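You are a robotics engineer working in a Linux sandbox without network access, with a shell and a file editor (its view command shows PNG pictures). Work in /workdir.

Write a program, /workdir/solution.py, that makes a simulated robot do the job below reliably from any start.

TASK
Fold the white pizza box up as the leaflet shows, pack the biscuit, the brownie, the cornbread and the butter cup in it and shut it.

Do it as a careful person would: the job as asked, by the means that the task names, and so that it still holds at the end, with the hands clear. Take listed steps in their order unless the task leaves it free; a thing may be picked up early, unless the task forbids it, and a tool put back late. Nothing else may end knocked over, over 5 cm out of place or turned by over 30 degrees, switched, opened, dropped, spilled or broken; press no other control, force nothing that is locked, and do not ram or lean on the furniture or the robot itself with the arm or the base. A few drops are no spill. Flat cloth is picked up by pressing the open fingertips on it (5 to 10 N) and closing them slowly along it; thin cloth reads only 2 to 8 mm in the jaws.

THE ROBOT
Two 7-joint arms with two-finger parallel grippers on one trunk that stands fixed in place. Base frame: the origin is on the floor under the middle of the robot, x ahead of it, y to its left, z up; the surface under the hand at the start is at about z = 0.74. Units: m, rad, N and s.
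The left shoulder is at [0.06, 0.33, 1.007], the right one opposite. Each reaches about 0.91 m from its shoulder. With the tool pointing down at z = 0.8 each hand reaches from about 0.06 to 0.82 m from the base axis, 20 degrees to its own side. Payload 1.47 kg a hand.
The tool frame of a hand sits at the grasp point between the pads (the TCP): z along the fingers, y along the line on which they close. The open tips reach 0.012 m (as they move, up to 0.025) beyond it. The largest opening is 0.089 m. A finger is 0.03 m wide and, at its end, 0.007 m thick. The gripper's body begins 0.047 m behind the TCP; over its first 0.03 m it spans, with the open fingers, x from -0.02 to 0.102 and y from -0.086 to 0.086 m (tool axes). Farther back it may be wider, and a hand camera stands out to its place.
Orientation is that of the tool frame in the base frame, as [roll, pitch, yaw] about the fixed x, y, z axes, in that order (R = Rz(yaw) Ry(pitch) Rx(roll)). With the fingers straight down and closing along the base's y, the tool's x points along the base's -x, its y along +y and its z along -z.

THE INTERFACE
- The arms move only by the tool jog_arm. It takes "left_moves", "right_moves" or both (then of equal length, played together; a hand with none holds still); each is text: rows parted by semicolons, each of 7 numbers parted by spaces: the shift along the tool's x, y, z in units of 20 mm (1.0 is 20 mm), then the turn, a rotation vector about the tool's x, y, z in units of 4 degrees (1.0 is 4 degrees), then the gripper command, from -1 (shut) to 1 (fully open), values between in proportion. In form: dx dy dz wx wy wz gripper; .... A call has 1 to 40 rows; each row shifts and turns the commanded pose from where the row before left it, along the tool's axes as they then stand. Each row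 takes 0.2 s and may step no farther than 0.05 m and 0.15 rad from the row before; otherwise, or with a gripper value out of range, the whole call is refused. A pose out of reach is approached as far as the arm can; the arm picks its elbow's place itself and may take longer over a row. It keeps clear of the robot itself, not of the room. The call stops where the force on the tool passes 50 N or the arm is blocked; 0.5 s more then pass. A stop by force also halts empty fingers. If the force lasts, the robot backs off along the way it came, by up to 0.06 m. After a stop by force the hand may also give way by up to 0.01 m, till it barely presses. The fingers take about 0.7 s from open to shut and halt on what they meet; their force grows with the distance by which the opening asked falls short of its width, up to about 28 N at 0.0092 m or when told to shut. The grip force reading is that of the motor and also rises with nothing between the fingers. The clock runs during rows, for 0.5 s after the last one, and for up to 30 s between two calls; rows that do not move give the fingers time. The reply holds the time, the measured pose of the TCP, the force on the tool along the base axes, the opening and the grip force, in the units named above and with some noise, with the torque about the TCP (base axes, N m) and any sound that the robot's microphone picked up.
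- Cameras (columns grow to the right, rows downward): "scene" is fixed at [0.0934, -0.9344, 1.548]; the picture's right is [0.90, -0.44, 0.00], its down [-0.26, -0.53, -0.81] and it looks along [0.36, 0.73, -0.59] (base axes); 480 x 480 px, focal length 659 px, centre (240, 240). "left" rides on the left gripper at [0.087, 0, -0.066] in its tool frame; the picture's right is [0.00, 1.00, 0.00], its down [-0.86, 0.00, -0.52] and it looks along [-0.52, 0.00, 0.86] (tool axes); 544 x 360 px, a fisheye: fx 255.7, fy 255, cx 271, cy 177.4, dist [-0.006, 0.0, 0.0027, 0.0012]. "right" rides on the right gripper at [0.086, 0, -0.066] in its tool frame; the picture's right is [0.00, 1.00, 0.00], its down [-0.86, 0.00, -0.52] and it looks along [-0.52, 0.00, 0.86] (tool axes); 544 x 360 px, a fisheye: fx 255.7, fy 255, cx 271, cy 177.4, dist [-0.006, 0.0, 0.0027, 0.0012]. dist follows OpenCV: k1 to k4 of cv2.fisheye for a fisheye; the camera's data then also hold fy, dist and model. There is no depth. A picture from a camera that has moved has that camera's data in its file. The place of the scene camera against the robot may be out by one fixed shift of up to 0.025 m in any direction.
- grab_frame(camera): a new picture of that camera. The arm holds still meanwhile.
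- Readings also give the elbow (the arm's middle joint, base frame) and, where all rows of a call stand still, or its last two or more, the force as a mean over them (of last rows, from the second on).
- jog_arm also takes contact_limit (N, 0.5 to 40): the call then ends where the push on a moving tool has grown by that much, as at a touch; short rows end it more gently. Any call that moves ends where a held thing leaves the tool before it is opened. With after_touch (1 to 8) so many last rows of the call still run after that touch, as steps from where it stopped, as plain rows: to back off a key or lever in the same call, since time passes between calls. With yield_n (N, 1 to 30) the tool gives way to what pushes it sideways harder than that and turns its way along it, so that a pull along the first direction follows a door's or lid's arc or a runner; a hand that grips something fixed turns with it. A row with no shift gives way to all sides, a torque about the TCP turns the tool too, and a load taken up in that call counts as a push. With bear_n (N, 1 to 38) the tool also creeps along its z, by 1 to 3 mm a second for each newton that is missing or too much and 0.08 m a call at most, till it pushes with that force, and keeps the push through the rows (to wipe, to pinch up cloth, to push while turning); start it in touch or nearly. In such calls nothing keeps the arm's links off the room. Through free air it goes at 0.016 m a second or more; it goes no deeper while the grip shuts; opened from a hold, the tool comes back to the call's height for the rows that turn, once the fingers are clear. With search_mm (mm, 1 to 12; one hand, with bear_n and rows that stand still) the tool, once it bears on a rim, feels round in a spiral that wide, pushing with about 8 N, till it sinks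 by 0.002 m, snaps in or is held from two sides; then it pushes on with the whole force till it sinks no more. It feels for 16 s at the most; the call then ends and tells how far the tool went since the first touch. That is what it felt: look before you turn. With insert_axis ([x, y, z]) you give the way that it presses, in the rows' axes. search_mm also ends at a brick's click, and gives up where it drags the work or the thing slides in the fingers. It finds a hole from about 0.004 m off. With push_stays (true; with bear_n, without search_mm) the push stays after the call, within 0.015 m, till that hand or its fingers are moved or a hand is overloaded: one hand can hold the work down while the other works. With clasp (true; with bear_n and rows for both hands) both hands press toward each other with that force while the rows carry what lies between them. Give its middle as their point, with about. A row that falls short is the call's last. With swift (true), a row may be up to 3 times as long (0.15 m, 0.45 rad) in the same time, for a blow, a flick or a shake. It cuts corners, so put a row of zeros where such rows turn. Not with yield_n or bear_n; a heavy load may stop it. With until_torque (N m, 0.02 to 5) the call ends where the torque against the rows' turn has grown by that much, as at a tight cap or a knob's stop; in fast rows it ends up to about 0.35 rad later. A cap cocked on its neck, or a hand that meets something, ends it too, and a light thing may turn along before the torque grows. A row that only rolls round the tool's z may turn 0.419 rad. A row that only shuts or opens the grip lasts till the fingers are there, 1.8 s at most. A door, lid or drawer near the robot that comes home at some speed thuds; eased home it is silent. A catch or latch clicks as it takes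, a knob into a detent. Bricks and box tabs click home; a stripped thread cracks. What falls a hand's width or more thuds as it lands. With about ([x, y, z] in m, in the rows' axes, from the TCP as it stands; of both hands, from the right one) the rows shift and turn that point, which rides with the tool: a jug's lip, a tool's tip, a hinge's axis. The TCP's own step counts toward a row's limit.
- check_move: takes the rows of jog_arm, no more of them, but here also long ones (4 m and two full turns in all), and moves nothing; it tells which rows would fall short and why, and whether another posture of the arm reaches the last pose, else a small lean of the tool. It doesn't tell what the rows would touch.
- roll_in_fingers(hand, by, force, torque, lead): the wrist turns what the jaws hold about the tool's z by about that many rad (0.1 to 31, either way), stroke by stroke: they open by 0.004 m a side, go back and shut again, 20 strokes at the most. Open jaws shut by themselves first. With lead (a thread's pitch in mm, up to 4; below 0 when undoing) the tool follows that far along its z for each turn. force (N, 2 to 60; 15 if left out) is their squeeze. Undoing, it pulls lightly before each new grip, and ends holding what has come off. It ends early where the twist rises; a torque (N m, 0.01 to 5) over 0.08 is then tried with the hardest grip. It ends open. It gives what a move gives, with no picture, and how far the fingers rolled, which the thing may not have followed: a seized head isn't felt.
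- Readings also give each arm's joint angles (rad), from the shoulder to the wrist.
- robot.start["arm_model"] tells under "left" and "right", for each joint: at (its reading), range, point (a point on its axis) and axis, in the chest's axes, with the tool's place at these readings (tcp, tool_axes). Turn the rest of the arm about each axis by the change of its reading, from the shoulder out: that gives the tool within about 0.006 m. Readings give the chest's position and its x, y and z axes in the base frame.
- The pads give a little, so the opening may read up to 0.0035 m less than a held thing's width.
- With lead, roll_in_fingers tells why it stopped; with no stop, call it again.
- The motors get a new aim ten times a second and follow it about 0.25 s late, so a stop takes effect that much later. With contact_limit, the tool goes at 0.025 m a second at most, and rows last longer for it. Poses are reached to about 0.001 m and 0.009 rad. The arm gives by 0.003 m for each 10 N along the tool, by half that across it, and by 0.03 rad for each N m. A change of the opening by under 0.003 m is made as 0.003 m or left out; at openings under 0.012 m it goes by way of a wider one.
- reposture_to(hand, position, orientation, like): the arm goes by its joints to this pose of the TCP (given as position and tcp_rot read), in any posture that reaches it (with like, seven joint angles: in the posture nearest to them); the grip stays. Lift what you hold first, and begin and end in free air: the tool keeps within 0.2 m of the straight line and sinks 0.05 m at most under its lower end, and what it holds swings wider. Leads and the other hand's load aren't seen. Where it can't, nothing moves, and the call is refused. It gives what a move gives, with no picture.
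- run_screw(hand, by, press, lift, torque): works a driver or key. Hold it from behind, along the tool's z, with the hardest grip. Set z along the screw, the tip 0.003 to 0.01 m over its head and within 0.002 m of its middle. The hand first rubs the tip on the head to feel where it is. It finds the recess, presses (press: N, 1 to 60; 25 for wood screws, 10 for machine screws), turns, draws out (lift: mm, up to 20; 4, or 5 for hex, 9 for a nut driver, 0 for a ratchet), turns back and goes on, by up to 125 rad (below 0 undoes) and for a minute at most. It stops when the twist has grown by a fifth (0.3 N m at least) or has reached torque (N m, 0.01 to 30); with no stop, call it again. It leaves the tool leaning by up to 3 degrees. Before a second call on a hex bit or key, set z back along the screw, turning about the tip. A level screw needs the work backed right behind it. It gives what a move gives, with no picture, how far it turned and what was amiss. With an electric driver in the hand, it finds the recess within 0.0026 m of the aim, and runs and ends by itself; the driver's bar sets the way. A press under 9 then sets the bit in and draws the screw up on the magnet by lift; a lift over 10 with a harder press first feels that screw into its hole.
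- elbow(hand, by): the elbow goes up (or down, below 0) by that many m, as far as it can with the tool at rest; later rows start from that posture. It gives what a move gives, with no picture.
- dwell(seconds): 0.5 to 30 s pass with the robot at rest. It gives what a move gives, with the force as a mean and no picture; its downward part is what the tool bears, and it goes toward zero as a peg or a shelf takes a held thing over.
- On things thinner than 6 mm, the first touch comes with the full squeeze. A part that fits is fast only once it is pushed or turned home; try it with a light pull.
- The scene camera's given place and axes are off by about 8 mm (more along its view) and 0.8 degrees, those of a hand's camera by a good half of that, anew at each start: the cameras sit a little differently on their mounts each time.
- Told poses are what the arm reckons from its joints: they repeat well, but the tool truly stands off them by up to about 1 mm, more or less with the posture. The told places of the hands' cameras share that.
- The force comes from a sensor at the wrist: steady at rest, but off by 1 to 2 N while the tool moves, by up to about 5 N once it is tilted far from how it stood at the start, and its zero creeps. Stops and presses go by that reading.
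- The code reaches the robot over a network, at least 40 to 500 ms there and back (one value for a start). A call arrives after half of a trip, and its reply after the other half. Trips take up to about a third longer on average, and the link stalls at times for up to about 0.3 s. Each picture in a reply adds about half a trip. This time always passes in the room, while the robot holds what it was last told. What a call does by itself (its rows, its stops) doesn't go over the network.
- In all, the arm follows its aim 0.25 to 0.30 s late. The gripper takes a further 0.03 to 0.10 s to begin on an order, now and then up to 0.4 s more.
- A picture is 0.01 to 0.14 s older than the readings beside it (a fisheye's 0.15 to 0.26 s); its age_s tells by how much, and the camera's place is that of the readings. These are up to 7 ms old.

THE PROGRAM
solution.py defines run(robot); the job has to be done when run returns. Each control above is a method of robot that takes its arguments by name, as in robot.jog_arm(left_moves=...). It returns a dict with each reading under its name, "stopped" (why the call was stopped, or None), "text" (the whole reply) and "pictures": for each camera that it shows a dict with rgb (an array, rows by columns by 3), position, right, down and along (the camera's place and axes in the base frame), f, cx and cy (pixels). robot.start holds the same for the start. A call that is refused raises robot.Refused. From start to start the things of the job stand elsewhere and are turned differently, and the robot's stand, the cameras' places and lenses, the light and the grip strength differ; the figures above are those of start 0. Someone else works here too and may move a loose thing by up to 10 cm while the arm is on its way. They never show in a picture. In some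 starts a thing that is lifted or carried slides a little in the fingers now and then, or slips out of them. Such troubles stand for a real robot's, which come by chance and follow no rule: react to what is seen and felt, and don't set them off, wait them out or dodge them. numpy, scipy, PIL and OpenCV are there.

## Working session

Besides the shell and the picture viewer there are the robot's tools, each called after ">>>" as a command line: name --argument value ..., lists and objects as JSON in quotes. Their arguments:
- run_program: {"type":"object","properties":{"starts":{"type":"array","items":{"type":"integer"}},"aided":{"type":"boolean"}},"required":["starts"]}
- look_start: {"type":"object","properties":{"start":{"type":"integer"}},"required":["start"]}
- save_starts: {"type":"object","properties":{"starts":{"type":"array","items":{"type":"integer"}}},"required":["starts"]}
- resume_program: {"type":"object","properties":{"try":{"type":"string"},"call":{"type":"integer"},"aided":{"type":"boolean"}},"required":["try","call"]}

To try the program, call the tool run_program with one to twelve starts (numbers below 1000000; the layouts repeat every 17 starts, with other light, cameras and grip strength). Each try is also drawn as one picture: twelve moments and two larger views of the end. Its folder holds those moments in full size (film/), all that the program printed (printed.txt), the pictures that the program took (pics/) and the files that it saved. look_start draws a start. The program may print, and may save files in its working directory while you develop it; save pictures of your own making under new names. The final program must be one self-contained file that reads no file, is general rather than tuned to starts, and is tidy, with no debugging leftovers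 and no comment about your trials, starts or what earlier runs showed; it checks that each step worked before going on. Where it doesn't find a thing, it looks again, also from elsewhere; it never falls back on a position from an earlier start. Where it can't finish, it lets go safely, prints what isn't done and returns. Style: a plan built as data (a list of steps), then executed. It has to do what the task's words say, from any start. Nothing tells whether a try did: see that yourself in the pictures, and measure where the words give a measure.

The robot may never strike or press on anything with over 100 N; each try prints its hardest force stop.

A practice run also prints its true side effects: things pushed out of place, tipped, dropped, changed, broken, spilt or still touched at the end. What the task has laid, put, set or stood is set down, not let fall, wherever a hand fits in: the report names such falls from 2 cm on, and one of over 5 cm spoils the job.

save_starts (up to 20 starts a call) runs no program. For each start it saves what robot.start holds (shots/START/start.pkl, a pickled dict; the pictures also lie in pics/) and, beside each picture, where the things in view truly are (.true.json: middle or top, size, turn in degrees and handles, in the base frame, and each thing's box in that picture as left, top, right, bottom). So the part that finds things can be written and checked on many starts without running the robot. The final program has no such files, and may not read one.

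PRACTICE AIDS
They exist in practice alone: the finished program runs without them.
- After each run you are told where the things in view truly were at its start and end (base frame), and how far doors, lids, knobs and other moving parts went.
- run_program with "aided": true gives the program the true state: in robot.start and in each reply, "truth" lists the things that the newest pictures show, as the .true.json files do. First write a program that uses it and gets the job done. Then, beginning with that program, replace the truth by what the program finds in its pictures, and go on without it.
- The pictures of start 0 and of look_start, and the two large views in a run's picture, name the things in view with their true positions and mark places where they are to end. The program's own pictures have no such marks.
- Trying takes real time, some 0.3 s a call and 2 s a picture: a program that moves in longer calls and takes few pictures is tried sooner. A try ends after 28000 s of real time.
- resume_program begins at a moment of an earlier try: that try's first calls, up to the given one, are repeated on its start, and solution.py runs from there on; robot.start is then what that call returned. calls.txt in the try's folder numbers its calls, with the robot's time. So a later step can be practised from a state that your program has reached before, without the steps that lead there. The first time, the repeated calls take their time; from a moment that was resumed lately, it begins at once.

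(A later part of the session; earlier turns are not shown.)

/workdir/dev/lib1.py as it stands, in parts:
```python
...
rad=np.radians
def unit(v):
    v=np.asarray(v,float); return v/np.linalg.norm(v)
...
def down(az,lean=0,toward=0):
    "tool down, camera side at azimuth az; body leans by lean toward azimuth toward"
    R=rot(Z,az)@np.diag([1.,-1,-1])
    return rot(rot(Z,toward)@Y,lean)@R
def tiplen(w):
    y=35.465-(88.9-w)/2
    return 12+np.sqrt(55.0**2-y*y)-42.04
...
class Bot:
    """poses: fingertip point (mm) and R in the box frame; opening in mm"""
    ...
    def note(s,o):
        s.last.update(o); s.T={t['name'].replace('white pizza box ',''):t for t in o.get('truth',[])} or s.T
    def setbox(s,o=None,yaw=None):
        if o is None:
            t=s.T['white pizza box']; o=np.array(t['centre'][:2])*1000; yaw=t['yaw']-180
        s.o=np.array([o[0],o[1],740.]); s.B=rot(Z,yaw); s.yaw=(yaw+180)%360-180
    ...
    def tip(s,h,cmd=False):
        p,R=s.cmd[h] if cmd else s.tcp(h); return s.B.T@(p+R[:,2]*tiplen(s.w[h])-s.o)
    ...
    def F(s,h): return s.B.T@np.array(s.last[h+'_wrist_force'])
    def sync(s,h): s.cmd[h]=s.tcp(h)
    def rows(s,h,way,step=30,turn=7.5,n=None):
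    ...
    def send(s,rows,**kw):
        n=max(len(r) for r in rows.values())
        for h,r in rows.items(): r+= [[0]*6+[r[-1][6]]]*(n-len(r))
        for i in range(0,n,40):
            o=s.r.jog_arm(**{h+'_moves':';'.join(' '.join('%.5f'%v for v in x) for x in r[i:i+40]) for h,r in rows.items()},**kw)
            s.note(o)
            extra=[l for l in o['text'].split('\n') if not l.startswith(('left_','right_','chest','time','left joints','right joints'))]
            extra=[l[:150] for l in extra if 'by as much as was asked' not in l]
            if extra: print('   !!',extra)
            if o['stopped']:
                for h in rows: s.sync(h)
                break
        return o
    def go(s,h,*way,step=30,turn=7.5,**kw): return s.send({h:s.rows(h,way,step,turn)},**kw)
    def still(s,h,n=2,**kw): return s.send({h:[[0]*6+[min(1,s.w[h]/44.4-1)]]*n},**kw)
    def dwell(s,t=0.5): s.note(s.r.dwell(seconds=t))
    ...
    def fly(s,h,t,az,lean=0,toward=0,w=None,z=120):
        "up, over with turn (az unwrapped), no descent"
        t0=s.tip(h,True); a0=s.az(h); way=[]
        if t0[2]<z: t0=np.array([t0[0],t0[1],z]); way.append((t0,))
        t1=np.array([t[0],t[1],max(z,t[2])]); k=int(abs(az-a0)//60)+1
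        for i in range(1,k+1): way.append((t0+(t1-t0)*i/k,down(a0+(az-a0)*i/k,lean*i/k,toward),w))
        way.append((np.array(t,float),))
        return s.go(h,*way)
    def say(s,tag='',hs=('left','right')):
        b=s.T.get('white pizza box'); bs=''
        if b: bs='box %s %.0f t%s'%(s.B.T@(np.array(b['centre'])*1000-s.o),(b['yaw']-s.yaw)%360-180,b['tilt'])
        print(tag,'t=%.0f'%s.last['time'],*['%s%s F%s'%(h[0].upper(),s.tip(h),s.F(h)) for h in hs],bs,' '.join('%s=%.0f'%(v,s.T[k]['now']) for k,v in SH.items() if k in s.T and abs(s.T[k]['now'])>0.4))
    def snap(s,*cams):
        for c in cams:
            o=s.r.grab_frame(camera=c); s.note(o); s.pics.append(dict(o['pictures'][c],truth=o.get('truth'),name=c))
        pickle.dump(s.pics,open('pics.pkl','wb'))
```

>>> run_program --starts '[0]' --aided true

```text
start 0: the program ran to its end; ended at 52 s after 29 calls; force stops 0; side effects: pie box is still touched; picture: runs/005_start0/film.png
truly, at the start (base frame, m): white pizza box middle [0.528, -0.017, 0.741], turned 177.0 degrees; biscuit middle [0.417, 0.245, 0.752], turned -11.0 degrees; white pizza box inside top [0.528, -0.019, 0.743], turned 177.0 degrees; brownie middle [0.585, 0.233, 0.751], turned 6.0 degrees; cornbread middle [0.771, 0.185, 0.752], turned 85.0 degrees; butter cup middle [0.681, 0.189, 0.75], turned 15.0 degrees; white pizza box right back ear middle [0.407, -0.132, 0.741], turned to 0.0 degrees (shut 90.0, open 0.0); white pizza box back wall middle [0.522, -0.138, 0.741], turned to -0.0 degrees (shut 90.0, open 0.0); white pizza box right side middle [0.413, -0.012, 0.741], turned to 0.0 degrees (shut 90.0, open 0.0); white pizza box right lid wing middle [0.411, -0.252, 0.741], turned to 0.0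 degrees (shut 90.0, open 0.0); white pizza box lid middle [0.517, -0.253, 0.741], turned to 0.0 degrees (shut 90.0, open 0.0); white pizza box left back ear middle [0.638, -0.143, 0.741], turned to 0.0 degrees (shut 90.0, open 0.0); white pizza box left side middle [0.644, -0.023, 0.741], turned to 0.0 degrees (shut 90.0, open 0.0); white pizza box right front ear middle [0.419, 0.11, 0.741], turned to -0.0 degrees (shut 90.0, open 0.0); white pizza box left lid wing middle [0.622, -0.262, 0.741], turned to 0.0 degrees (shut 90.0, open 0.0); white pizza box front wall middle [0.534, 0.103, 0.741], turned to -0.0 degrees (shut 90.0, open 0.0)
truly, at the end (base frame, m): white pizza box middle [0.53, -0.018, 0.741], turned 177.0 degrees; biscuit middle [0.417, 0.245, 0.752], turned -11.0 degrees; white pizza box inside top [0.53, -0.02, 0.743], turned 177.0 degrees; brownie middle [0.585, 0.233, 0.751], turned 6.0 degrees; cornbread middle [0.771, 0.185, 0.752], turned 85.0 degrees; butter cup middle [0.681, 0.189, 0.75], turned 15.0 degrees; white pizza box left side middle [0.646, -0.024, 0.742], turned to 0.0 degrees (shut 90.0, open 0.0); white pizza box front wall middle [0.536, 0.103, 0.742], turned to 0.0 degrees (shut 90.0, open 0.0); white pizza box left front ear middle [0.652, 0.099, 0.742], turned to 0.0 degrees (shut 90.0, open 0.0); white pizza box wall top middle [0.538, 0.13, 0.742], turned to -0.0 degrees (shut 90.0, open 0.0); white pizza box inner wall middle [0.539, 0.157, 0.742], turned to -0.0 degrees (shut 90.0, open 0.0); white pizza box right side middle [0.415, -0.012, 0.742], turned to 0.0 degrees (shut 90.0, open 0.0); white pizza box back wall middle [0.524, -0.139, 0.741], turned to 0.0 degrees (shut 90.0, open 0.0); white pizza box right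 front ear middle [0.421, 0.11, 0.742], turned to 0.0 degrees (shut 90.0, open 0.0); white pizza box left back ear middle [0.64, -0.144, 0.742], turned to 0.0 degrees (shut 90.0, open 0.0); white pizza box right back ear middle [0.409, -0.132, 0.742], turned to 0.0 degrees (shut 90.0, open 0.0)
truly, parts that move: white pizza box right back ear turns from 90 (shut) to 0 (open) degrees: 0 at the start, 0 to 0 on the way, 0 at the end; white pizza box back wall turns from 90 (shut) to 0 (open) degrees: -0 at the start, -0 to -0 on the way, 0 at the end; white pizza box right side turns from 90 (shut) to 0 (open) degrees: 0 at the start, 0 to 0 on the way, 0 at the end; white pizza box right lid wing turns from 90 (shut) to 0 (open) degrees: 0 at the start, 0 to 0 on the way, 0 at the end; white pizza box lid turns from 90 (shut) to 0 (open) degrees: 0 at the start, 0 to 0 on the way, 0 at the end; white pizza box left back ear turns from 90 (shut) to 0 (open) degrees: 0 at the start, 0 to 0 on the way, 0 at the end; white pizza box left side turns from 90 (shut) to 0 (open) degrees: 0 at the start, 0 to 0 on the way, 0 at the end; white pizza box right front ear turns from 90 (shut) to 0 (open) degrees: -0 at the start, -0 to -0 on the way, 0 at the end
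 far as the arm can: row 5 (row 5: the arm would meet the other arm; short by 0.027 m and 0.0 rad)']
touch t=23 L[52.2 48.8  2.7] F[-6.4  0.7 20.7] R[-123.5  -66.   178.8] F[ 0.1 -0.2  0. ] box [ 2.  -0.4  1. ] -0 t0 
   !! ['right hand out of reach, approached as far as the arm can: row 1 (row 1: the arm would meet the other arm; short by 0.012 m and 0.0 rad)']
edge t=31 L[52.5 48.8  2.7] F[-5.9  0.7 20.5] R[-109.1  -66.6  192.1] F[ 0.4 -0.1  0. ] box [ 2.  -0.4  1. ] -0 t0 
pre t=32 L[52.5 48.8  2.7] F[-6.3  0.7 20.9] R[-71.8 -92.4 205.8] F[ 0.1 -0.4  0. ] box [ 2.  -0.4  1. ] -0 t0 
pre t=33 L[52.5 48.8  2.7] F[-5.9  0.6 20.5] R[-71.1 -92.1 205.9] F[-0.1 -0.1 -0.3] box [ 2.  -0.4  1. ] -0 t0 
pre t=34 L[52.6 48.8  2.7] F[-5.7  0.6 20.4] R[-71.  -92.  205.9] F[ 0.  -0.3 -0.2] box [ 2.  -0.4  1. ] -0 t0 
pre t=35 L[52.6 48.8  2.7] F[-5.9  0.6 20.4] R[-71.  -92.  205.9] F[-0.1 -0.1 -0.2] box [ 2.  -0.4  1. ] -0 t0 
pre t=36 L[52.6 48.8  2.7] F[-5.8  0.6 20.5] R[-69.6 -91.9 205.4] F[ 0.2 -0.2 -0.3] box [ 2.  -0.4  1. ] -0 t0 
pre t=37 L[52.6 48.8  2.7] F[-5.7  0.5 20.4] R[-69.7 -91.9 205.3] F[ 0.2 -0.1 -0.4] box [ 2.  -0.4  1. ] -0 t0 
pre t=38 L[52.6 48.8  2.7] F[-5.5  0.5 20.4] R[-69.1 -92.4 205.6] F[-0.1  0.2 -0.3] box [ 2.  -0.4  1. ] -0 t0 
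pre t=38 L[52.7 48.8  2.7] F[-5.6  0.5 20.2] R[-68.2 -91.8 206.1] F[-0.1  0.2  0. ] box [ 2.  -0.4  1. ] -0 t0 
a=1 t=39 L[52.7 48.8  2.7] F[-5.6  0.5 20.3] R[-68.3 -91.8 206. ] F[-0.1  0.1  0.1] box [ 2.  -0.4  1. ] -0 t0 
a=2 t=40 L[52.7 48.8  2.7] F[-5.5  0.5 20.4] R[-68.7 -91.9 207.3] F[ 0.1  0.1 -0.3] box [ 2.  -0.4  1. ] -0 t0 
a=4 t=41 L[52.7 48.8  2.7] F[-5.5  0.5 20.4] R[-68.1 -92.4 208.5] F[-0.   0.1 -0.5] box [ 2.  -0.4  1. ] -0 t0 
a=6 t=42 L[52.7 48.7  2.7] F[-5.4  0.4 20.3] R[-68.3 -91.4 210.1] F[-0.1 -0.  -0.4] box [ 2.  -0.4  1. ] -0 t0 
a=10 t=43 L[52.8 49.   2.6] F[-5.3  0.5 20.2] R[-68.  -92.1 214.1] F[ 0.4 -0.2  0. ] box [ 2.  -0.4  1. ] -0 t0 
a=15 t=45 L[52.8 49.   2.6] F[-5.2  0.5 20.1] R[-66.5 -91.9 217.4] F[ 0.2 -0.1  0. ] box [ 2.  -0.4  1. ] -0 t0 
a=20 t=46 L[52.8 49.   2.6] F[-5.1  0.6 20.2] R[-65.5 -91.6 221.3] F[ 0.1 -0.2 -0.2] box [ 2.  -0.4  1. ] -0 t0 
a=30 t=48 L[52.8 49.   2.6] F[-5.1  0.5 20. ] R[-61.7 -92.1 228.6] F[-0.2 -0.  -0.1] box [ 2.  -0.4  1. ] -0 t0 
a=40 t=50 L[52.9 49.   2.6] F[-4.9  0.3 20. ] R[-57.4 -91.3 235.7] F[0.2 0.  0. ] box [ 2.  -0.4  1. ] -0 t0 
a=50 t=51 L[52.9 49.   2.7] F[-4.8  0.6 20.1] R[-52.2 -92.  240.9] F[ 0.1  0.  -0.2] box [ 2.  -0.4  1. ] -0 t0
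```

```bash
cd /workdir && python3 - <<'EOF'
s=open('dev/lib1.py').read()
s=s.replace("SH={","""LOG=open('log.txt','w')
_print=print
def print(*a): _print(*a,file=LOG,flush=True)
class Chain:
    def __init__(s,m,chest):
        s.at=np.array(m['at']); s.pt=(np.array(m['point'])+chest)*1000; s.ax=np.array([unit(a) for a in m['axis']]); s.rng=np.array(m['range'])
        s.p=(np.array(m['tcp'])+chest)*1000; s.R=Rot.from_matrix(np.array(m['tool_axes']).T).as_matrix()
    def fk(s,q):
        R=np.eye(3); t=np.zeros(3); P=[];A=[]
        for Rj,p,a in zip(Rot.from_rotvec(s.ax*(q-s.at)[:,None]).as_matrix(),s.pt,s.ax):
            P.append(R@p+t); A.append(R@a); t=t+R@(p-Rj@p); R=R@Rj
        return R@s.p+t,R@s.R,np.array(P),np.array(A)
    def ik(s,p,R,q):
        q=np.array(q,float)
        for i in range(80):
            p1,R1,P,A=s.fk(q); e=np.r_[(p-p1)/300,Rot.from_matrix(R@R1.T).as_rotvec()]
            if np.abs(e).max()<1e-4: break
            J=np.vstack([np.cross(A,p1-P).T/300,A.T]); J[:,2]=0
            dq=J.T@np.linalg.solve(J@J.T+1e-3*np.eye(6),e); q+=dq*min(1,0.3/np.abs(dq).max())
        return q,np.abs(e).max()
ARM="""+repr(__import__('pickle').load(open('shots/0/start.pkl','rb'))['arm_model'])+"""
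CH={h:Chain(ARM[h],np.array([0,0,1.007])) for h in ARM}
SH={""")
s=s.replace("""            if o['stopped']:
""","""            if o['stopped'] or 'out of reach' in o['text']:
""")
s=s.replace("    def say(","""    def posture(s,h,t,az,lean=0,toward=0,w=None):
        if w is not None and w!=s.w[h]: s.w[h]=w; s.still(h,1)
        R=s.B@down(az,lean,toward); p=s.o+s.B@np.array(t,float)-R[:,2]*tiplen(s.w[h]); sg=1 if h=='left' else -1
        a=np.arctan2(p[1]-sg*330,p[0]-60)
        q,e=CH[h].ik(p,R,[-sg*a,0.1,0,1.8,0,1.2,sg*(rad(az+s.yaw)-a)])
        o=s.r.reposture_to(hand=h,position=list(p/1000),orientation=list(Rot.from_matrix(R).as_euler('xyz')),like=list(q)); s.note(o); s.cmd[h]=(p,R)
        print('posture',h,np.degrees(q),'%.4f'%e,np.degrees(s.last[h+'_joint angles']),o['stopped'])
    def q(s,h): return np.degrees(s.last[h+'_joint angles'])
    def say(""")
open('dev/lib1.py','w').write(s)
EOF
cat > dev/e3.py <<'EOF'
def run(robot):
    b=Bot(robot); b.setbox([528,-17.5],-2.7)
    L,R='left','right'
    b.posture(R,[-50,-200,200],-90,w=0); b.posture(L,[0,250,200],90,w=0)
    b.fly(L,[0,120,10],90,10,90)
    b.go(L,[0,120,-4],step=1,contact_limit=3); b.say('touch')
    b.go(L,b.tip(L)-[0,0,5],step=1); b.say(); b.dwell(); b.say()
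    b.fly(R,[-155,-70,8],-90)
    b.go(R,[-155,-70,-4],step=1,contact_limit=3); b.say('touch'); print(b.q(L),b.q(R))
    z0=b.tip(R)[2]
    if z0>3: return
    b.go(R,[-155,-70,z0+0.3])
    b.go(R,[-135,-70,z0+0.3],step=0.5,contact_limit=3); b.say('edge')
    t=b.tip(R)
    for k in range(8):
        t=t+[0.5,0,0]; b.go(R,t); b.say('pre')
        if b.F(R)[0]<-5: break
    r=46
    for a in [1,2,4,6,10,15,20,30,40,50]:
        b.go(R,t+[r*(1-np.cos(rad(a))),0,r*np.sin(rad(a))],step=2); b.say('a=%d'%a)
    b.snap('scene','right')
EOF
cat dev/lib1.py dev/e3.py > solution.py
```

```text
(no output)
```

>>> run_program --starts '[0]' --aided true

```text
start 0: the program ran to its end; ended at 56 s after 32 calls; force stops 0; side effects: pie box front is still touched; picture: runs/006_start0/film.png
truly, at the start (base frame, m): white pizza box middle [0.528, -0.017, 0.741], turned 177.0 degrees; biscuit middle [0.417, 0.245, 0.752], turned -11.0 degrees; white pizza box inside top [0.528, -0.019, 0.743], turned 177.0 degrees; brownie middle [0.585, 0.233, 0.751], turned 6.0 degrees; cornbread middle [0.771, 0.185, 0.752], turned 85.0 degrees; butter cup middle [0.681, 0.189, 0.75], turned 15.0 degrees; white pizza box right back ear middle [0.407, -0.132, 0.741], turned to 0.0 degrees (shut 90.0, open 0.0); white pizza box back wall middle [0.522, -0.138, 0.741], turned to -0.0 degrees (shut 90.0, open 0.0); white pizza box right side middle [0.413, -0.012, 0.741], turned to 0.0 degrees (shut 90.0, open 0.0); white pizza box right lid wing middle [0.411, -0.252, 0.741], turned to 0.0 degrees (shut 90.0, open 0.0); white pizza box lid middle [0.517, -0.253, 0.741], turned to 0.0 degrees (shut 90.0, open 0.0); white pizza box left back ear middle [0.638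, -0.143, 0.741], turned to 0.0 degrees (shut 90.0, open 0.0); white pizza box left side middle [0.644, -0.023, 0.741], turned to 0.0 degrees (shut 90.0, open 0.0); white pizza box right front ear middle [0.419, 0.11, 0.741], turned to -0.0 degrees (shut 90.0, open 0.0); white pizza box left lid wing middle [0.622, -0.262, 0.741], turned to 0.0 degrees (shut 90.0, open 0.0); white pizza box front wall middle [0.534, 0.103, 0.741], turned to -0.0 degrees (shut 90.0, open 0.0)
truly, at the end (base frame, m): white pizza box middle [0.534, -0.017, 0.742], turned 177.0 degrees; biscuit middle [0.417, 0.245, 0.752], turned -11.0 degrees; white pizza box inside top [0.534, -0.019, 0.743], turned 177.0 degrees; brownie middle [0.585, 0.233, 0.751], turned 6.0 degrees; cornbread middle [0.771, 0.185, 0.752], turned 85.0 degrees; butter cup middle [0.681, 0.189, 0.75], turned 15.0 degrees; white pizza box front wall middle [0.539, 0.103, 0.742], turned to -0.0 degrees (shut 90.0, open 0.0); white pizza box wall top middle [0.541, 0.131, 0.742], turned to 0.1 degrees (shut 90.0, open 0.0); white pizza box inner wall middle [0.542, 0.158, 0.742], turned to -0.0 degrees (shut 90.0, open 0.0); white pizza box right back ear middle [0.413, -0.132, 0.742], turned to 0.0 degrees (shut 90.0, open 0.0); white pizza box right side middle [0.418, -0.012, 0.742], turned to -0.0 degrees (shut 90.0, open 0.0); white pizza box right front ear middle [0.424, 0.11, 0.742], turned to 0.0 degrees (shut 90.0, open 0.0); white pizza box left front ear middle [0.655, 0.1, 0.742], turned to 0.0 degrees (shut 90.0, open 0.0); white pizza box back wall middle [0.529, -0.138, 0.741], turned to 0.0 degrees (shut 90.0, open 0.0); white pizza box left side middle [0.65, -0.023, 0.742], turned to -0.0 degrees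 (shut 90.0, open 0.0); white pizza box right lid wing middle [0.418, -0.252, 0.742], turned to 0.0 degrees (shut 90.0, open 0.0)
truly, parts that move: white pizza box right back ear turns from 90 (shut) to 0 (open) degrees: 0 at the start, 0 to 0 on the way, 0 at the end; white pizza box back wall turns from 90 (shut) to 0 (open) degrees: -0 at the start, -0 to -0 on the way, 0 at the end; white pizza box right side turns from 90 (shut) to 0 (open) degrees: 0 at the start, 0 to 0 on the way, -0 at the end; white pizza box right lid wing turns from 90 (shut) to 0 (open) degrees: 0 at the start, 0 to 0 on the way, 0 at the end; white pizza box lid turns from 90 (shut) to 0 (open) degrees: 0 at the start, 0 to 0 on the way, 0 at the end; white pizza box left back ear turns from 90 (shut) to 0 (open) degrees: 0 at the start, 0 to 0 on the way, 0 at the end; white pizza box left side turns from 90 (shut) to 0 (open) degrees: 0 at the start, 0 to 0 on the way, -0 at the end; white pizza box right front ear turns from 90 (shut) to 0 (open) degrees: -0 at the start, -0 to -0 on the way, 0 at the end
```

```bash
cd /workdir; cat $(ls -d runs/* | tail -1)/log.txt
```

```text
posture right [ 15.7  -8.2   0.  126.4   0.   61.8 108.4] 0.0000 [ 11.7  -8.2   3.7 126.3   0.9  61.9 107.6] None
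posture left [ 11.5   4.    0.  112.7   0.   63.3  98.8] 0.0001 [ 20.5   4.1  -9.3 112.6   1.   63.5  97.9] None
touch t=20 L[  0.4 120.3   5.5] F[-0.1 -0.2  0.3] R[ -49.9 -200.2  200.3] F[0.2 0.1 0. ] box [-0.   0.5  2. ] -0 t0 
 t=21 L[  1.  120.2   5.3] F[-3.8  1.   9.4] R[ -50.1 -200.2  200.4] F[0.2 0.  0.1] box [ 1.  -0.5  2. ] -0 t0 
 t=22 L[  1.  120.2   5.3] F[-3.8  1.   9.3] R[ -50.1 -200.2  200.4] F[0.2 0.  0. ] box [ 1.  -0.5  2. ] -0 t0 
touch t=28 L[  0.9 120.3   5.8] F[-0.4 -0.   1.1] R[-156.2  -69.7    0.2] F[ 0.  -0.2 -0.1] box [ 1.  -0.5  2. ] -0 t0 
[ 23.6  26.1  -0.7 118.9  18.2  32.9  95.2] [ 21.5  10.6  16.5 144.1  -6.4  25.9 136.2]
edge t=35 L[  1.1 120.3   5.9] F[0.2 0.1 0.7] R[-144.   -69.7    0.7] F[-0.3 -0.2  1. ] box [ 1.  -0.5  2. ] -0 t0 
pre t=36 L[  1.1 120.3   5.9] F[-0.3 -0.   0.2] R[-144.3  -69.6    0.6] F[ 0.2 -0.4  0.5] box [ 1.  -0.5  2. ] -0 t0 
pre t=36 L[  1.2 120.4   5.9] F[-0.2 -0.1  0.2] R[-143.5  -70.1    0.7] F[-0.3 -0.2  0.5] box [ 2.  -0.4  2. ] -0 t0 
pre t=37 L[  1.2 120.3   5.9] F[-0.1 -0.   0.1] R[-143.   -69.7    0.9] F[-0.2 -0.3  0.4] box [ 2.  -0.4  2. ] -0 t0 
pre t=38 L[  1.1 120.3   5.9] F[-0.3 -0.1  0.1] R[-142.3  -69.3    0.3] F[-0.5 -0.2  1.4] box [4.  0.7 2. ] -0 t0 
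pre t=39 L[  1.2 120.3   5.9] F[-0.3 -0.1  0.1] R[-142.3  -69.4    0.3] F[0.  0.  0.2] box [4.  0.7 2. ] -0 t0 
pre t=40 L[  1.2 120.4   5.9] F[-0.2 -0.2  0. ] R[-141.4  -70.2    0.2] F[-0.3  0.3  0.4] box [ 4.  -0.3  2. ] -0 t0 
pre t=41 L[  1.2 120.4   5.9] F[-0.2 -0.1  0.1] R[-141.5  -70.2    0.2] F[-0.2  0.1  0.2] box [ 4.  -0.3  2. ] -0 t0 
pre t=42 L[  1.2 120.3   5.9] F[-0.1 -0.1  0.1] R[-139.9  -69.7    0.2] F[-0.   0.2  0. ] box [6.  0.8 2. ] -0 t0 
a=1 t=43 L[  1.2 120.4   5.9] F[-0.1 -0.1  0. ] R[-140.   -69.6    1.2] F[ 0.2 -0.1 -0.1] box [6.  0.8 2. ] -0 t0 
a=2 t=44 L[  1.2 120.3   5.9] F[-0.2 -0.2  0. ] R[-139.9  -69.6    2.2] F[-0.1 -0.2 -0.2] box [6.  0.8 2. ] -0 t0 
a=4 t=45 L[  1.2 120.3   5.9] F[-0.3 -0.1  0.1] R[-139.8  -69.5    3.3] F[ 0.1 -0.3 -0.1] box [6.  0.8 2. ] -0 t0 
a=6 t=46 L[  1.2 120.3   5.9] F[-0.2 -0.1  0. ] R[-140.1  -69.5    5.4] F[ 0.2 -0.3  0. ] box [6.  0.8 2. ] -0 t0 
a=10 t=47 L[  1.2 120.3   5.9] F[-0.3 -0.   0.1] R[-140.1  -69.7    8.4] F[ 0.  -0.3 -0.1] box [6.  0.8 2. ] -0 t0 
a=15 t=48 L[  1.2 120.3   5.9] F[-0.2 -0.   0. ] R[-138.8  -69.7   12. ] F[-0.1 -0.2 -0.2] box [6.  0.8 2. ] -0 t0 
a=20 t=50 L[  1.2 120.4   5.9] F[-0.2 -0.1  0. ] R[-137.6  -69.6   16.4] F[-0.1  0.1 -0.1] box [6.  0.8 2. ] -0 t0 
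a=30 t=52 L[  1.2 120.3   5.9] F[-0.2 -0.  -0.1] R[-133.9  -69.9   23.7] F[ 0.2 -0.3 -0.3] box [6.  0.8 2. ] -0 t0 
a=40 t=53 L[  1.2 120.3   5.9] F[-0.3 -0.  -0.1] R[-129.3  -69.9   29.9] F[ 0.  -0.3 -0.1] box [6.  0.8 2. ] -0 t0 
a=50 t=55 L[  1.2 120.4   5.9] F[-0.3 -0.1  0. ] R[-123.8  -69.6   35. ] F[ 0.2 -0.1  0. ] box [6.  0.8 2. ] -0 t0 
```

```bash
cd /workdir && python3 - <<'EOF'
s=open('dev/lib1.py').read()
s=s.replace("    def q(s,h)","""    def hold(s,h,f=20):
        t=s.tip(h,True); s.go(h,[t[0],t[1],-4],step=1.5,contact_limit=3)
        s.still(h,10,bear_n=f,push_stays=True,insert_axis=list(s.cmd[h][1].T@-Z)); s.say('hold')
    def letgo(s,h,dz=15):
        s.sync(h); s.go(h,s.tip(h)+[0,0,dz],step=3); s.dwell(); s.sync(h)
    def q(s,h)""")
open('dev/lib1.py','w').write(s)
s=open('dev/e3.py').read()
s=s.replace("""    b.go(L,[0,120,-4],step=1,contact_limit=3); b.say('touch')
    b.go(L,b.tip(L)-[0,0,5],step=1); b.say(); b.dwell(); b.say()
""","    b.hold(L,25)\n").replace('[0,120,10],90,10,90','[0,60,12],90,15,90').replace(',-70,',',-40,').replace('8],-90)','8],-90,10,-90)').replace('z0>3','z0>6')
open('dev/e3.py','w').write(s)
EOF
cat dev/lib1.py dev/e3.py > solution.py
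```

```text
(no output)
```

>>> run_program --starts '[0]' --aided true

```text
start 0: the program ran to its end; ended at 56 s after 31 calls; force stops 0; side effects: pie box is still touched; picture: runs/007_start0/film.png
truly, at the start (base frame, m): white pizza box middle [0.528, -0.017, 0.741], turned 177.0 degrees; biscuit middle [0.417, 0.245, 0.752], turned -11.0 degrees; white pizza box inside top [0.528, -0.019, 0.743], turned 177.0 degrees; brownie middle [0.585, 0.233, 0.751], turned 6.0 degrees; cornbread middle [0.771, 0.185, 0.752], turned 85.0 degrees; butter cup middle [0.681, 0.189, 0.75], turned 15.0 degrees; white pizza box right back ear middle [0.407, -0.132, 0.741], turned to 0.0 degrees (shut 90.0, open 0.0); white pizza box back wall middle [0.522, -0.138, 0.741], turned to -0.0 degrees (shut 90.0, open 0.0); white pizza box right side middle [0.413, -0.012, 0.741], turned to 0.0 degrees (shut 90.0, open 0.0); white pizza box right lid wing middle [0.411, -0.252, 0.741], turned to 0.0 degrees (shut 90.0, open 0.0); white pizza box lid middle [0.517, -0.253, 0.741], turned to 0.0 degrees (shut 90.0, open 0.0); white pizza box left back ear middle [0.638, -0.143, 0.741], turned to 0.0 degrees (shut 90.0, open 0.0); white pizza box left side middle [0.644, -0.023, 0.741], turned to 0.0 degrees (shut 90.0, open 0.0); white pizza box right front ear middle [0.419, 0.11, 0.741], turned to -0.0 degrees (shut 90.0, open 0.0); white pizza box left lid wing middle [0.622, -0.262, 0.741], turned to 0.0 degrees (shut 90.0, open 0.0); white pizza box front wall middle [0.534, 0.103, 0.741], turned to -0.0 degrees (shut 90.0, open 0.0)
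truly, at the end (base frame, m): white pizza box middle [0.533, -0.019, 0.741], turned 178.0 degrees; biscuit middle [0.417, 0.245, 0.752], turned -11.0 degrees; white pizza box inside top [0.533, -0.021, 0.743], turned 178.0 degrees; brownie middle [0.585, 0.233, 0.751], turned 6.0 degrees; cornbread middle [0.771, 0.185, 0.752], turned 85.0 degrees; butter cup middle [0.681, 0.189, 0.75], turned 15.0 degrees; white pizza box front wall middle [0.538, 0.101, 0.742], turned to 0.0 degrees (shut 90.0, open 0.0); white pizza box right side middle [0.417, -0.015, 0.742], turned to 0.9 degrees (shut 90.0, open 0.0); white pizza box wall top middle [0.539, 0.129, 0.742], turned to -0.0 degrees (shut 90.0, open 0.0); white pizza box right back ear middle [0.413, -0.135, 0.742], turned to 0.0 degrees (shut 90.0, open 0.0); white pizza box inner wall middle [0.54, 0.156, 0.742], turned to -0.0 degrees (shut 90.0, open 0.0); white pizza box right front ear middle [0.422, 0.107, 0.742], turned to 0.0 degrees (shut 90.0, open 0.0); white pizza box left front ear middle [0.653, 0.098, 0.742], turned to 0.0 degrees (shut 90.0, open 0.0); white pizza box left side middle [0.649, -0.024, 0.742], turned to 0.0 degrees (shut 90.0, open 0.0); white pizza box back wall middle [0.528, -0.14, 0.741], turned to 0.0 degrees (shut 90.0, open 0.0); white pizza box right lid wing middle [0.418, -0.255, 0.742], turned to 0.0 degrees (shut 90.0, open 0.0)
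truly, parts that move: white pizza box right back ear turns from 90 (shut) to 0 (open) degrees: 0 at the start, 0 to 0 on the way, 0 at the end; white pizza box back wall turns from 90 (shut) to 0 (open) degrees: -0 at the start, -0 to -0 on the way, 0 at the end; white pizza box right side turns from 90 (shut) to 0 (open) degrees: 0 at the start, 0 to 3.6 on the way, 0.9 at the end; white pizza box right lid wing turns from 90 (shut) to 0 (open) degrees: 0 at the start, 0 to 0 on the way, 0 at the end; white pizza box lid turns from 90 (shut) to 0 (open) degrees: 0 at the start, 0 to 0 on the way, 0 at the end; white pizza box left back ear turns from 90 (shut) to 0 (open) degrees: 0 at the start, 0 to 0 on the way, 0 at the end; white pizza box left side turns from 90 (shut) to 0 (open) degrees: 0 at the start, 0 to 0 on the way, 0 at the end; white pizza box right front ear turns from 90 (shut) to 0 (open) degrees: -0 at the start, -0 to -0 on the way, 0 at the end
```

```bash
cd /workdir; cat $(ls -d runs/* | tail -1)/log.txt
```

```text
posture right [ 15.7  -8.2   0.  126.4   0.   61.8 108.4] 0.0000 [ 11.7  -8.2   3.7 126.3   0.9  61.9 107.6] None
posture left [ 11.5   4.    0.  112.7   0.   63.3  98.8] 0.0001 [ 20.5   4.1  -9.3 112.6   1.   63.5  97.9] None
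hold t=22 L[ 2.3 59.6  6.3] F[-8.7  3.8 24.6] R[ -50.4 -200.2  200.6] F[0.1 0.1 0. ] box [ 2.1 -1.4  1. ] -0 t0 
touch t=28 L[ 2.5 59.5  6.3] F[-8.5  3.6 24.3] R[-156.2  -39.9    2.9] F[-0.2 -0.2  0. ] box [ 2.1 -1.4  1. ] -0 t0 
[ 25.7  29.1   2.1 115.   23.6  31.8  95.1] [ 23.5  10.8  16.5 145.9  15.5  17.7 117.8]
edge t=34 L[ 3.1 59.4  6.2] F[-7.4  3.1 25.2] R[-143.7  -39.9    3.2] F[-0.1 -0.  -0.1] box [ 3.1 -1.4  1. ] -0 t0 
pre t=35 L[ 3.1 59.4  6.2] F[-7.4  3.2 25.1] R[-143.3  -39.5    3.2] F[-0.7 -0.2  0.1] box [ 3.1 -1.4  1. ] -0 t0 
pre t=36 L[ 3.1 59.4  6.2] F[-7.2  3.  25. ] R[-143.2  -39.7    3.3] F[-1.5  0.7 -0.4] box [ 3.1 -1.4  1. ] -0 t0 
pre t=37 L[ 3.2 59.3  6.2] F[-7.2  3.  24.9] R[-143.   -39.6    3.2] F[-1.6  0.5 -0.4] box [ 3.1 -1.4  1. ] -0 t0 
pre t=38 L[ 3.5 59.1  6.3] F[-6.3  2.6 24.3] R[-142.2  -39.8    2.6] F[-3.1 -0.2  1.5] box [ 3.1 -1.4  1. ] -0 t0 
pre t=39 L[ 3.5 59.1  6.3] F[-6.4  2.6 24.4] R[-142.1  -39.8    2.6] F[-2.6 -0.6  0.7] box [ 4.1 -1.3  1. ] -0 t0 
pre t=40 L[ 3.9 59.3  6.2] F[-5.8  2.4 24.1] R[-141.7  -40.4    2.8] F[-3.4 -0.3  1. ] box [ 4.1 -1.3  1. ] -0 t0 
pre t=41 L[ 3.9 59.3  6.2] F[-5.8  2.4 24. ] R[-141.7  -40.4    2.8] F[-3.5 -0.3  1.1] box [ 4.1 -1.3  1. ] -0 t0 
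pre t=42 L[ 4.2 59.2  6.2] F[-5.4  2.3 23.7] R[-141.2  -40.6    2.8] F[-3.7 -0.3  1.2] box [ 4.1 -1.3  1. ] 1 t0 
a=1 t=43 L[ 4.4 59.1  6.2] F[-5.   2.1 23.5] R[-140.6  -40.6    3. ] F[-2.9  0.1 -0.4] box [ 5.1 -1.3  1. ] 1 t0 
a=2 t=44 L[ 4.4 59.1  6.2] F[-4.9  2.  23.5] R[-140.5  -40.6    3.1] F[-3.  -0.1 -0.4] box [ 5.1 -1.3  1. ] 1 t0 
a=4 t=45 L[ 4.5 59.1  6.2] F[-4.7  1.9 23.2] R[-140.6  -40.5    5.2] F[-3.  -1.3 -1.4] box [ 5.1 -1.3  1. ] 1 t0 rs=3
a=6 t=46 L[ 4.5 59.1  6.2] F[-4.9  2.1 23.7] R[-140.3  -40.6    6.6] F[-2.4 -0.5 -1. ] box [ 5.1 -1.3  1. ] 1 t0 rs=4
a=10 t=47 L[ 4.5 58.9  6.4] F[-4.8  2.  23.6] R[-138.7  -40.2   11.4] F[ 0.2 -0.1 -0.1] box [ 5.1 -1.3  1. ] 1 t0 rs=1
a=15 t=48 L[ 4.5 58.8  6.4] F[-4.7  2.1 23.2] R[-137.8  -39.4   15. ] F[ 0.   0.  -0.1] box [ 5.1 -1.3  1. ] 1 t0 rs=1
a=20 t=50 L[ 4.5 58.8  6.4] F[-4.8  2.1 23.4] R[-136.2  -39.7   18.9] F[-0.1  0.1 -0.4] box [ 5.1 -1.3  1. ] 1 t0 rs=1
a=30 t=52 L[ 4.5 58.7  6.4] F[-4.8  1.7 24.5] R[-132.9  -39.7   26.1] F[ 0.2 -0.2 -0.3] box [ 5.1 -1.3  1. ] 1 t0 rs=1
a=40 t=53 L[ 4.5 58.7  6.4] F[-5.1  1.9 24.7] R[-128.6  -40.1   32.5] F[ 0.   0.  -0.3] box [ 5.1 -1.3  1. ] 1 t0 rs=1
a=50 t=55 L[ 4.5 58.7  6.4] F[-4.9  1.7 24.7] R[-123.   -39.9   38.9] F[ 0.1  0.  -0.1] box [ 5.1 -1.3  1. ] 1 t0 rs=1
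```

```bash
cd /workdir && python3 - <<'EOF'
s=open('dev/lib1.py').read()
s=s.replace("def hold(s,h,f=20):","def hold(s,h,f=20,ax=-Z):").replace("s.cmd[h][1].T@-Z","s.cmd[h][1].T@s.B@unit(ax)")
s=s.replace("    def q(s,h)","""    def check(s,ways):
        keep=dict(s.cmd),dict(s.w); rows={h:s.rows(h,w,n=1) for h,w in ways.items()}; s.cmd,s.w=keep
        n=max(len(r) for r in rows.values())
        for h,r in rows.items(): r+= [[0]*6+[r[-1][6]]]*(n-len(r))
        return s.r.check_move(**{h+'_moves':';'.join(' '.join('%.5f'%v for v in x) for x in r) for h,r in rows.items()})
    def q(s,h)""")
open('dev/lib1.py','w').write(s)
EOF
cat > dev/e3.py <<'EOF'
def run(robot):
    b=Bot(robot); b.setbox([528,-17.5],-2.7)
    L,R='left','right'
    b.posture(R,[-50,-200,200],-90,w=0); b.posture(L,[0,250,200],90,w=0)
    for (aL,lL,aR,lR,du) in [(90,0,-90,0,0),(90,15,-90,0,0),(90,30,-90,0,0),(0,0,0,0,0),(0,15,0,0,0),(0,30,0,0,0),(0,45,0,0,0),(90,0,-90,0,-150),(90,0,-90,0,150)]:
        o=b.check({L:[([0,50,10],down(aL,lL,90))],R:[([du,-200,10],down(aR,lR,-90))]+[[du,-200+6*k,10] for k in range(1,40)]})
        print(aL,lL,aR,lR,du,o['text'][:260])
    b.fly(L,[0,60,12],90,15,90)
    b.hold(L,30,[-0.7,0.3,-1])
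    Rr=down(-90,4,180); off=Rr@np.array([0,44.4,0]); print(off)
    b.fly(R,np.array([-146,-40,8])-off,-90,4,180,w=88.8)
    b.go(R,np.array([-146,-40,-4])-off,step=1,contact_limit=3); b.say('touch')
    z0=(b.tip(R)+off)[2]
    if z0>4: return
    b.go(R,np.array([-146,-40,z0+0.2])-off)
    b.go(R,np.array([-130,-40,z0+0.2])-off,step=0.5,contact_limit=3); b.say('edge')
    t=b.tip(R)
    for k in range(8):
        t=t+[1,0,0]; b.go(R,t); b.say('pre')
        if b.F(R)[0]<-6: break
    r=46
    for a in [2,4,6,10,15,20,30,40,50]:
        b.go(R,t+[r*(1-np.cos(rad(a))),0,r*np.sin(rad(a))-a/15],step=2); b.say('a=%d'%a)
    b.snap('scene','right')
    for u in [-115,-108,-100,-93,-100,-110,-120,-130,-93,-85,-75,-85,-95,-105,-120,-75,-65,-75,-85,-95,-110]:
        b.go(R,np.array([u,-40,28])-off,step=3); b.dwell(); b.say('u=%d'%u,[R])
    b.dwell(10); b.say(); b.dwell(20); b.say()
    b.snap('scene','right')
EOF
cat dev/lib1.py dev/e3.py > solution.py
```

```text
(no output)
```

>>> run_program --starts '[0]' --aided true

```text
start 0: the program ran to its end; ended at 145 s after 85 calls; force stops 0; side effects: pie box is still touched; picture: runs/008_start0/film.png
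truly, at the start (base frame, m): white pizza box middle [0.528, -0.017, 0.741], turned 177.0 degrees; biscuit middle [0.417, 0.245, 0.752], turned -11.0 degrees; white pizza box inside top [0.528, -0.019, 0.743], turned 177.0 degrees; brownie middle [0.585, 0.233, 0.751], turned 6.0 degrees; cornbread middle [0.771, 0.185, 0.752], turned 85.0 degrees; butter cup middle [0.681, 0.189, 0.75], turned 15.0 degrees; white pizza box right back ear middle [0.407, -0.132, 0.741], turned to 0.0 degrees (shut 90.0, open 0.0); white pizza box back wall middle [0.522, -0.138, 0.741], turned to -0.0 degrees (shut 90.0, open 0.0); white pizza box right side middle [0.413, -0.012, 0.741], turned to 0.0 degrees (shut 90.0, open 0.0); white pizza box right lid wing middle [0.411, -0.252, 0.741], turned to 0.0 degrees (shut 90.0, open 0.0); white pizza box lid middle [0.517, -0.253, 0.741], turned to 0.0 degrees (shut 90.0, open 0.0); white pizza box left back ear middle [0.638, -0.143, 0.741], turned to 0.0 degrees (shut 90.0, open 0.0); white pizza box left side middle [0.644, -0.023, 0.741], turned to 0.0 degrees (shut 90.0, open 0.0); white pizza box right front ear middle [0.419, 0.11, 0.741], turned to -0.0 degrees (shut 90.0, open 0.0); white pizza box left lid wing middle [0.622, -0.262, 0.741], turned to 0.0 degrees (shut 90.0, open 0.0); white pizza box front wall middle [0.534, 0.103, 0.741], turned to -0.0 degrees (shut 90.0, open 0.0)
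truly, at the end (base frame, m): white pizza box middle [0.526, -0.016, 0.741], turned 177.0 degrees; biscuit middle [0.417, 0.245, 0.752], turned -11.0 degrees; white pizza box inside top [0.525, -0.017, 0.743], turned 177.0 degrees; brownie middle [0.585, 0.233, 0.751], turned 6.0 degrees; cornbread middle [0.771, 0.185, 0.752], turned 85.0 degrees; butter cup middle [0.681, 0.189, 0.75], turned 15.0 degrees; white pizza box front wall middle [0.531, 0.105, 0.742], turned to 0.0 degrees (shut 90.0, open 0.0); white pizza box right side middle [0.41, -0.011, 0.741], turned to 0.0 degrees (shut 90.0, open 0.0); white pizza box wall top middle [0.532, 0.132, 0.742], turned to -0.0 degrees (shut 90.0, open 0.0); white pizza box right back ear middle [0.405, -0.131, 0.742], turned to 0.0 degrees (shut 90.0, open 0.0); white pizza box back wall middle [0.52, -0.136, 0.741], turned to 0.0 degrees (shut 90.0, open 0.0); white pizza box inner wall middle [0.533, 0.159, 0.742], turned to -0.0 degrees (shut 90.0, open 0.0); white pizza box right front ear middle [0.415, 0.112, 0.742], turned to 0.0 degrees (shut 90.0, open 0.0); white pizza box left front ear middle [0.646, 0.102, 0.742], turned to 0.0 degrees (shut 90.0, open 0.0); white pizza box left side middle [0.641, -0.021, 0.742], turned to 0.0 degrees (shut 90.0, open 0.0); white pizza box left back ear middle [0.636, -0.141, 0.742], turned to 0.0 degrees (shut 90.0, open 0.0)
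truly, parts that move: white pizza box right back ear turns from 90 (shut) to 0 (open) degrees: 0 at the start, 0 to 0 on the way, 0 at the end; white pizza box back wall turns from 90 (shut) to 0 (open) degrees: -0 at the start, -0 to -0 on the way, 0 at the end; white pizza box right side turns from 90 (shut) to 0 (open) degrees: 0 at the start, 0 to 0 on the way, 0 at the end; white pizza box right lid wing turns from 90 (shut) to 0 (open) degrees: 0 at the start, 0 to 0 on the way, 0 at the end; white pizza box lid turns from 90 (shut) to 0 (open) degrees: 0 at the start, 0 to 0 on the way, 0 at the end; white pizza box left back ear turns from 90 (shut) to 0 (open) degrees: 0 at the start, 0 to 0 on the way, 0 at the end; white pizza box left side turns from 90 (shut) to 0 (open) degrees: 0 at the start, 0 to 0 on the way, 0 at the end; white pizza box right front ear turns from 90 (shut) to 0 (open) degrees: -0 at the start, -0 to -0 on the way, 0 at the end
```

```bash
cd /workdir; cat $(ls -d runs/* | tail -1)/log.txt
```

```text
posture right [ 15.7  -8.2   0.  126.4   0.   61.8 108.4] 0.0000 [ 11.7  -8.3   3.7 126.5   0.8  61.8 107.6] None
posture left [ 11.5   4.    0.  112.7   0.   63.3  98.8] 0.0001 [ 19.7   4.1  -8.4 112.6   0.7  63.4  98.1] None
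90 0 -90 0 0 right hand would fall short: row 31, 32, 33, 34, 35, 36, 37, 38, 39, 40 (row 31: the arm would meet the other arm; short by 0.008 m and 0.0 rad; another posture of the arm reaches the last pose)
90 15 -90 0 0 right hand would fall short: row 39, 40 (row 39: the arm would meet the other arm; short by 0.004 m and 0.0 rad; another posture of the arm reaches the last pose)
90 30 -90 0 0 every row is in reach
0 0 0 0 0 right hand would fall short: row 30, 31, 32, 33, 34, 35, 36, 37, 38, 39, 40 (row 30: the arm would meet the other arm; short by 0.003 m and 0.0 rad; another posture of the arm reaches the last pose)
0 15 0 0 0 right hand would fall short: row 37, 38, 39, 40 (row 37: the arm would meet the other arm; short by 0.008 m and 0.0 rad; another posture of the arm reaches the last pose)
0 30 0 0 0 every row is in reach
0 45 0 0 0 every row is in reach
90 0 -90 0 -150 every row is in reach
90 0 -90 0 150 every row is in reach
hold t=24 L[-1.  61.   6.3] F[ 8.5 -4.9 29.8] R[ -50.4 -200.6  200.2] F[-0.   0.1  0. ] box [-0.   0.5  1. ] -0 t0 
[-44.3  -0.   -3.1]
touch t=30 L[-1.9 61.8  6.5] F[ 8.  -5.4 30. ] R[-103.4  -39.7    3.4] F[ 0.1 -0.3  0.2] box [-1.   0.5  1. ] -0 t0 
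edge t=34 L[-2.  61.9  6.5] F[ 6.9 -3.8 30.9] R[-95.4 -39.6   5.5] F[0.8 0.4 1.9] box [-1.1  1.5  1. ] -0 t0 
pre t=35 L[-2.  61.9  6.5] F[ 6.9 -3.8 30.5] R[-95.2 -39.5   5.5] F[-1.1  0.5  5. ] box [-1.1  1.5  1. ] -0 t0 
pre t=36 L[-2.  61.9  6.5] F[ 6.8 -3.7 30.9] R[-94.6 -39.6   5.8] F[-1.9 -0.3  4.3] box [-1.1  1.5  1. ] -0 t0 
pre t=37 L[-2.  62.   6.5] F[ 6.8 -3.8 30.8] R[-94.5 -39.6   5.7] F[-2.6  0.7  5.3] box [-1.1  1.5  1. ] -0 t0 
pre t=38 L[-2.  62.   6.5] F[ 6.8 -3.8 30.7] R[-92.8 -39.    5.8] F[-3.3 -0.2  5.3] box [-1.1  1.5  1. ] -0 t0 
pre t=39 L[-2.1 62.   6.5] F[ 6.7 -3.7 31. ] R[-92.4 -39.2   5.8] F[-2.9  0.4  5.1] box [-1.1  1.5  1. ] -0 t0 
pre t=40 L[-2.1 62.   6.5] F[ 6.7 -3.8 31. ] R[-90.7 -39.    5.8] F[-3.1 -0.1  5.3] box [-1.1  1.5  1. ] -0 t0 
pre t=41 L[-2.1 62.   6.5] F[ 6.7 -3.8 30.8] R[-90.6 -38.9   5.8] F[-3.   0.2  5.2] box [-1.1  1.5  1. ] -0 t0 
pre t=42 L[-2.1 62.   6.5] F[ 6.7 -3.7 30.8] R[-89.6 -39.    5.8] F[-3.   0.2  5.1] box [-1.1  1.5  1. ] -0 t0 
a=2 t=43 L[-2.1 62.   6.5] F[ 6.7 -3.6 30.9] R[-88.8 -39.2   6.2] F[-1.7  0.3  2.8] box [-1.1  1.5  1. ] -0 t0 
a=4 t=44 L[-2.1 62.   6.5] F[ 6.5 -3.6 31.1] R[-88.  -40.    6.6] F[-0.2 -0.   0.8] box [-1.1  1.5  1. ] -0 t0 
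a=6 t=44 L[-2.1 62.   6.5] F[ 6.7 -3.7 30.8] R[-87.  -39.8   8.7] F[-0.2 -0.3  0.1] box [-1.1  1.5  1. ] -0 t0 
a=10 t=46 L[-2.1 62.   6.5] F[ 6.5 -3.6 31.2] R[-86.8 -40.3  11. ] F[-0.4 -0.1 -0.1] box [-1.1  1.5  1. ] -0 t0 
a=15 t=47 L[-2.2 62.1  6.5] F[ 6.3 -3.5 31.2] R[-85.7 -40.1  15. ] F[ 0.1  0.1 -0.5] box [-1.1  1.5  1. ] -0 t0 
a=20 t=48 L[-2.2 62.1  6.5] F[ 6.5 -3.4 31. ] R[-84.8 -39.8  18.3] F[ 0.3 -0.1  0. ] box [-1.1  1.5  1. ] -0 t0 
a=30 t=49 L[-2.2 62.1  6.5] F[ 6.1 -3.3 31.3] R[-81.9 -39.4  25. ] F[ 0.1  0.  -0.1] box [-1.1  1.5  1. ] -0 t0 
a=40 t=51 L[-2.2 62.1  6.5] F[ 6.1 -3.3 31.4] R[-76.7 -40.1  30.8] F[ 0.1 -0.3 -0.4] box [-1.1  1.5  1. ] -0 t0 
a=50 t=52 L[-2.3 62.1  6.5] F[ 6.2 -3.2 31.4] R[-71.2 -40.1  36.2] F[ 0.4  0.2 -0.2] box [-1.1  1.5  1. ] -0 t0 
u=-115 t=56 R[-70.6 -40.8  29.8] F[-0.   0.2  0. ] box [-1.1  1.5  1. ] -0 t0 
u=-108 t=58 R[-63.9 -40.4  29.5] F[ 0.1 -0.5 -0.2] box [-1.1  1.5  1. ] -0 t0 
u=-100 t=60 R[-55.4 -40.4  29.9] F[-0.2 -0.1 -0.4] box [-2.1  1.4  1. ] -0 t0 
u=-93 t=63 R[-48.5 -40.8  29.8] F[ 0.  -0.1 -0.2] box [-2.1  1.4  1. ] -0 t0 
u=-100 t=66 R[-55.5 -40.3  29.7] F[ 0.   0.  -0.3] box [-2.1  1.4  1. ] -0 t0 
u=-110 t=68 R[-66.  -40.4  30.2] F[ 0.4 -0.1 -0.1] box [-2.1  1.4  1. ] -0 t0 
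u=-120 t=71 R[-75.7 -40.4  30.4] F[0.1 0.1 0. ] box [-2.1  1.4  1. ] -0 t0 
u=-130 t=74 R[-85.8 -40.2  29.8] F[ 0.4 -0.2 -0.5] box [-2.1  1.4  1. ] -0 t0 
u=-93 t=78 R[-49.3 -40.2  30.2] F[ 0.2 -0.3 -0.3] box [-2.1  1.4  1. ] -0 t0 
u=-85 t=81 R[-41.2 -40.4  30. ] F[ 0.2 -0.1 -0.2] box [-2.1  1.4  1. ] -0 t0 
u=-75 t=83 R[-31.5 -40.   29.9] F[ 0.   0.  -0.2] box [-2.1  1.4  1. ] -0 t0 
u=-85 t=86 R[-41.3 -40.2  30. ] F[ 0.  -0.2 -0.2] box [-2.1  1.4  1. ] -0 t0 
u=-95 t=89 R[-51.3 -40.4  29.9] F[ 0.2 -0.1 -0.2] box [-2.1  1.4  1. ] -0 t0 
u=-105 t=92 R[-61.5 -40.4  30.5] F[ 0.4 -0.3 -0.1] box [-2.1  1.4  1. ] -0 t0 
u=-120 t=94 R[-76.1 -40.2  30.4] F[ 0.3 -0.3 -0.3] box [-2.1  1.4  1. ] -0 t0 
u=-75 t=100 R[-31.8 -40.2  30.4] F[-0.1 -0.1  0. ] box [-2.1  1.4  1. ] -0 t0 
u=-65 t=102 R[-21.5 -40.8  30.2] F[0.2 0.  0. ] box [-2.1  1.4  1. ] -0 t0 
u=-75 t=105 R[-31.7 -40.3  30.4] F[ 0.2 -0.3 -0.3] box [-2.1  1.4  1. ] -0 t0 
u=-85 t=108 R[-41.5 -40.4  30.3] F[ 0.5  0.  -0.4] box [-2.1  1.4  1. ] -0 t0 
u=-95 t=110 R[-51.3 -40.5  30.1] F[-0.1 -0.2 -0.2] box [-2.1  1.4  1. ] -0 t0 
u=-110 t=113 R[-66.3 -40.5  30.3] F[ 0.4  0.  -0.2] box [-2.1  1.4  1. ] -0 t0 
 t=124 L[-3.3 62.6  6.4] F[ 4.2 -1.9 32.5] R[-66.3 -40.5  30.3] F[ 0.5  0.1 -0.1] box [-2.1  1.4  1. ] -0 t0 
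 t=145 L[-3.5 62.7  6.4] F[ 3.7 -1.8 32.8] R[-66.3 -40.5  30.3] F[ 0.3  0.  -0.1] box [-2.1  1.4  1. ] -0 t0 
```

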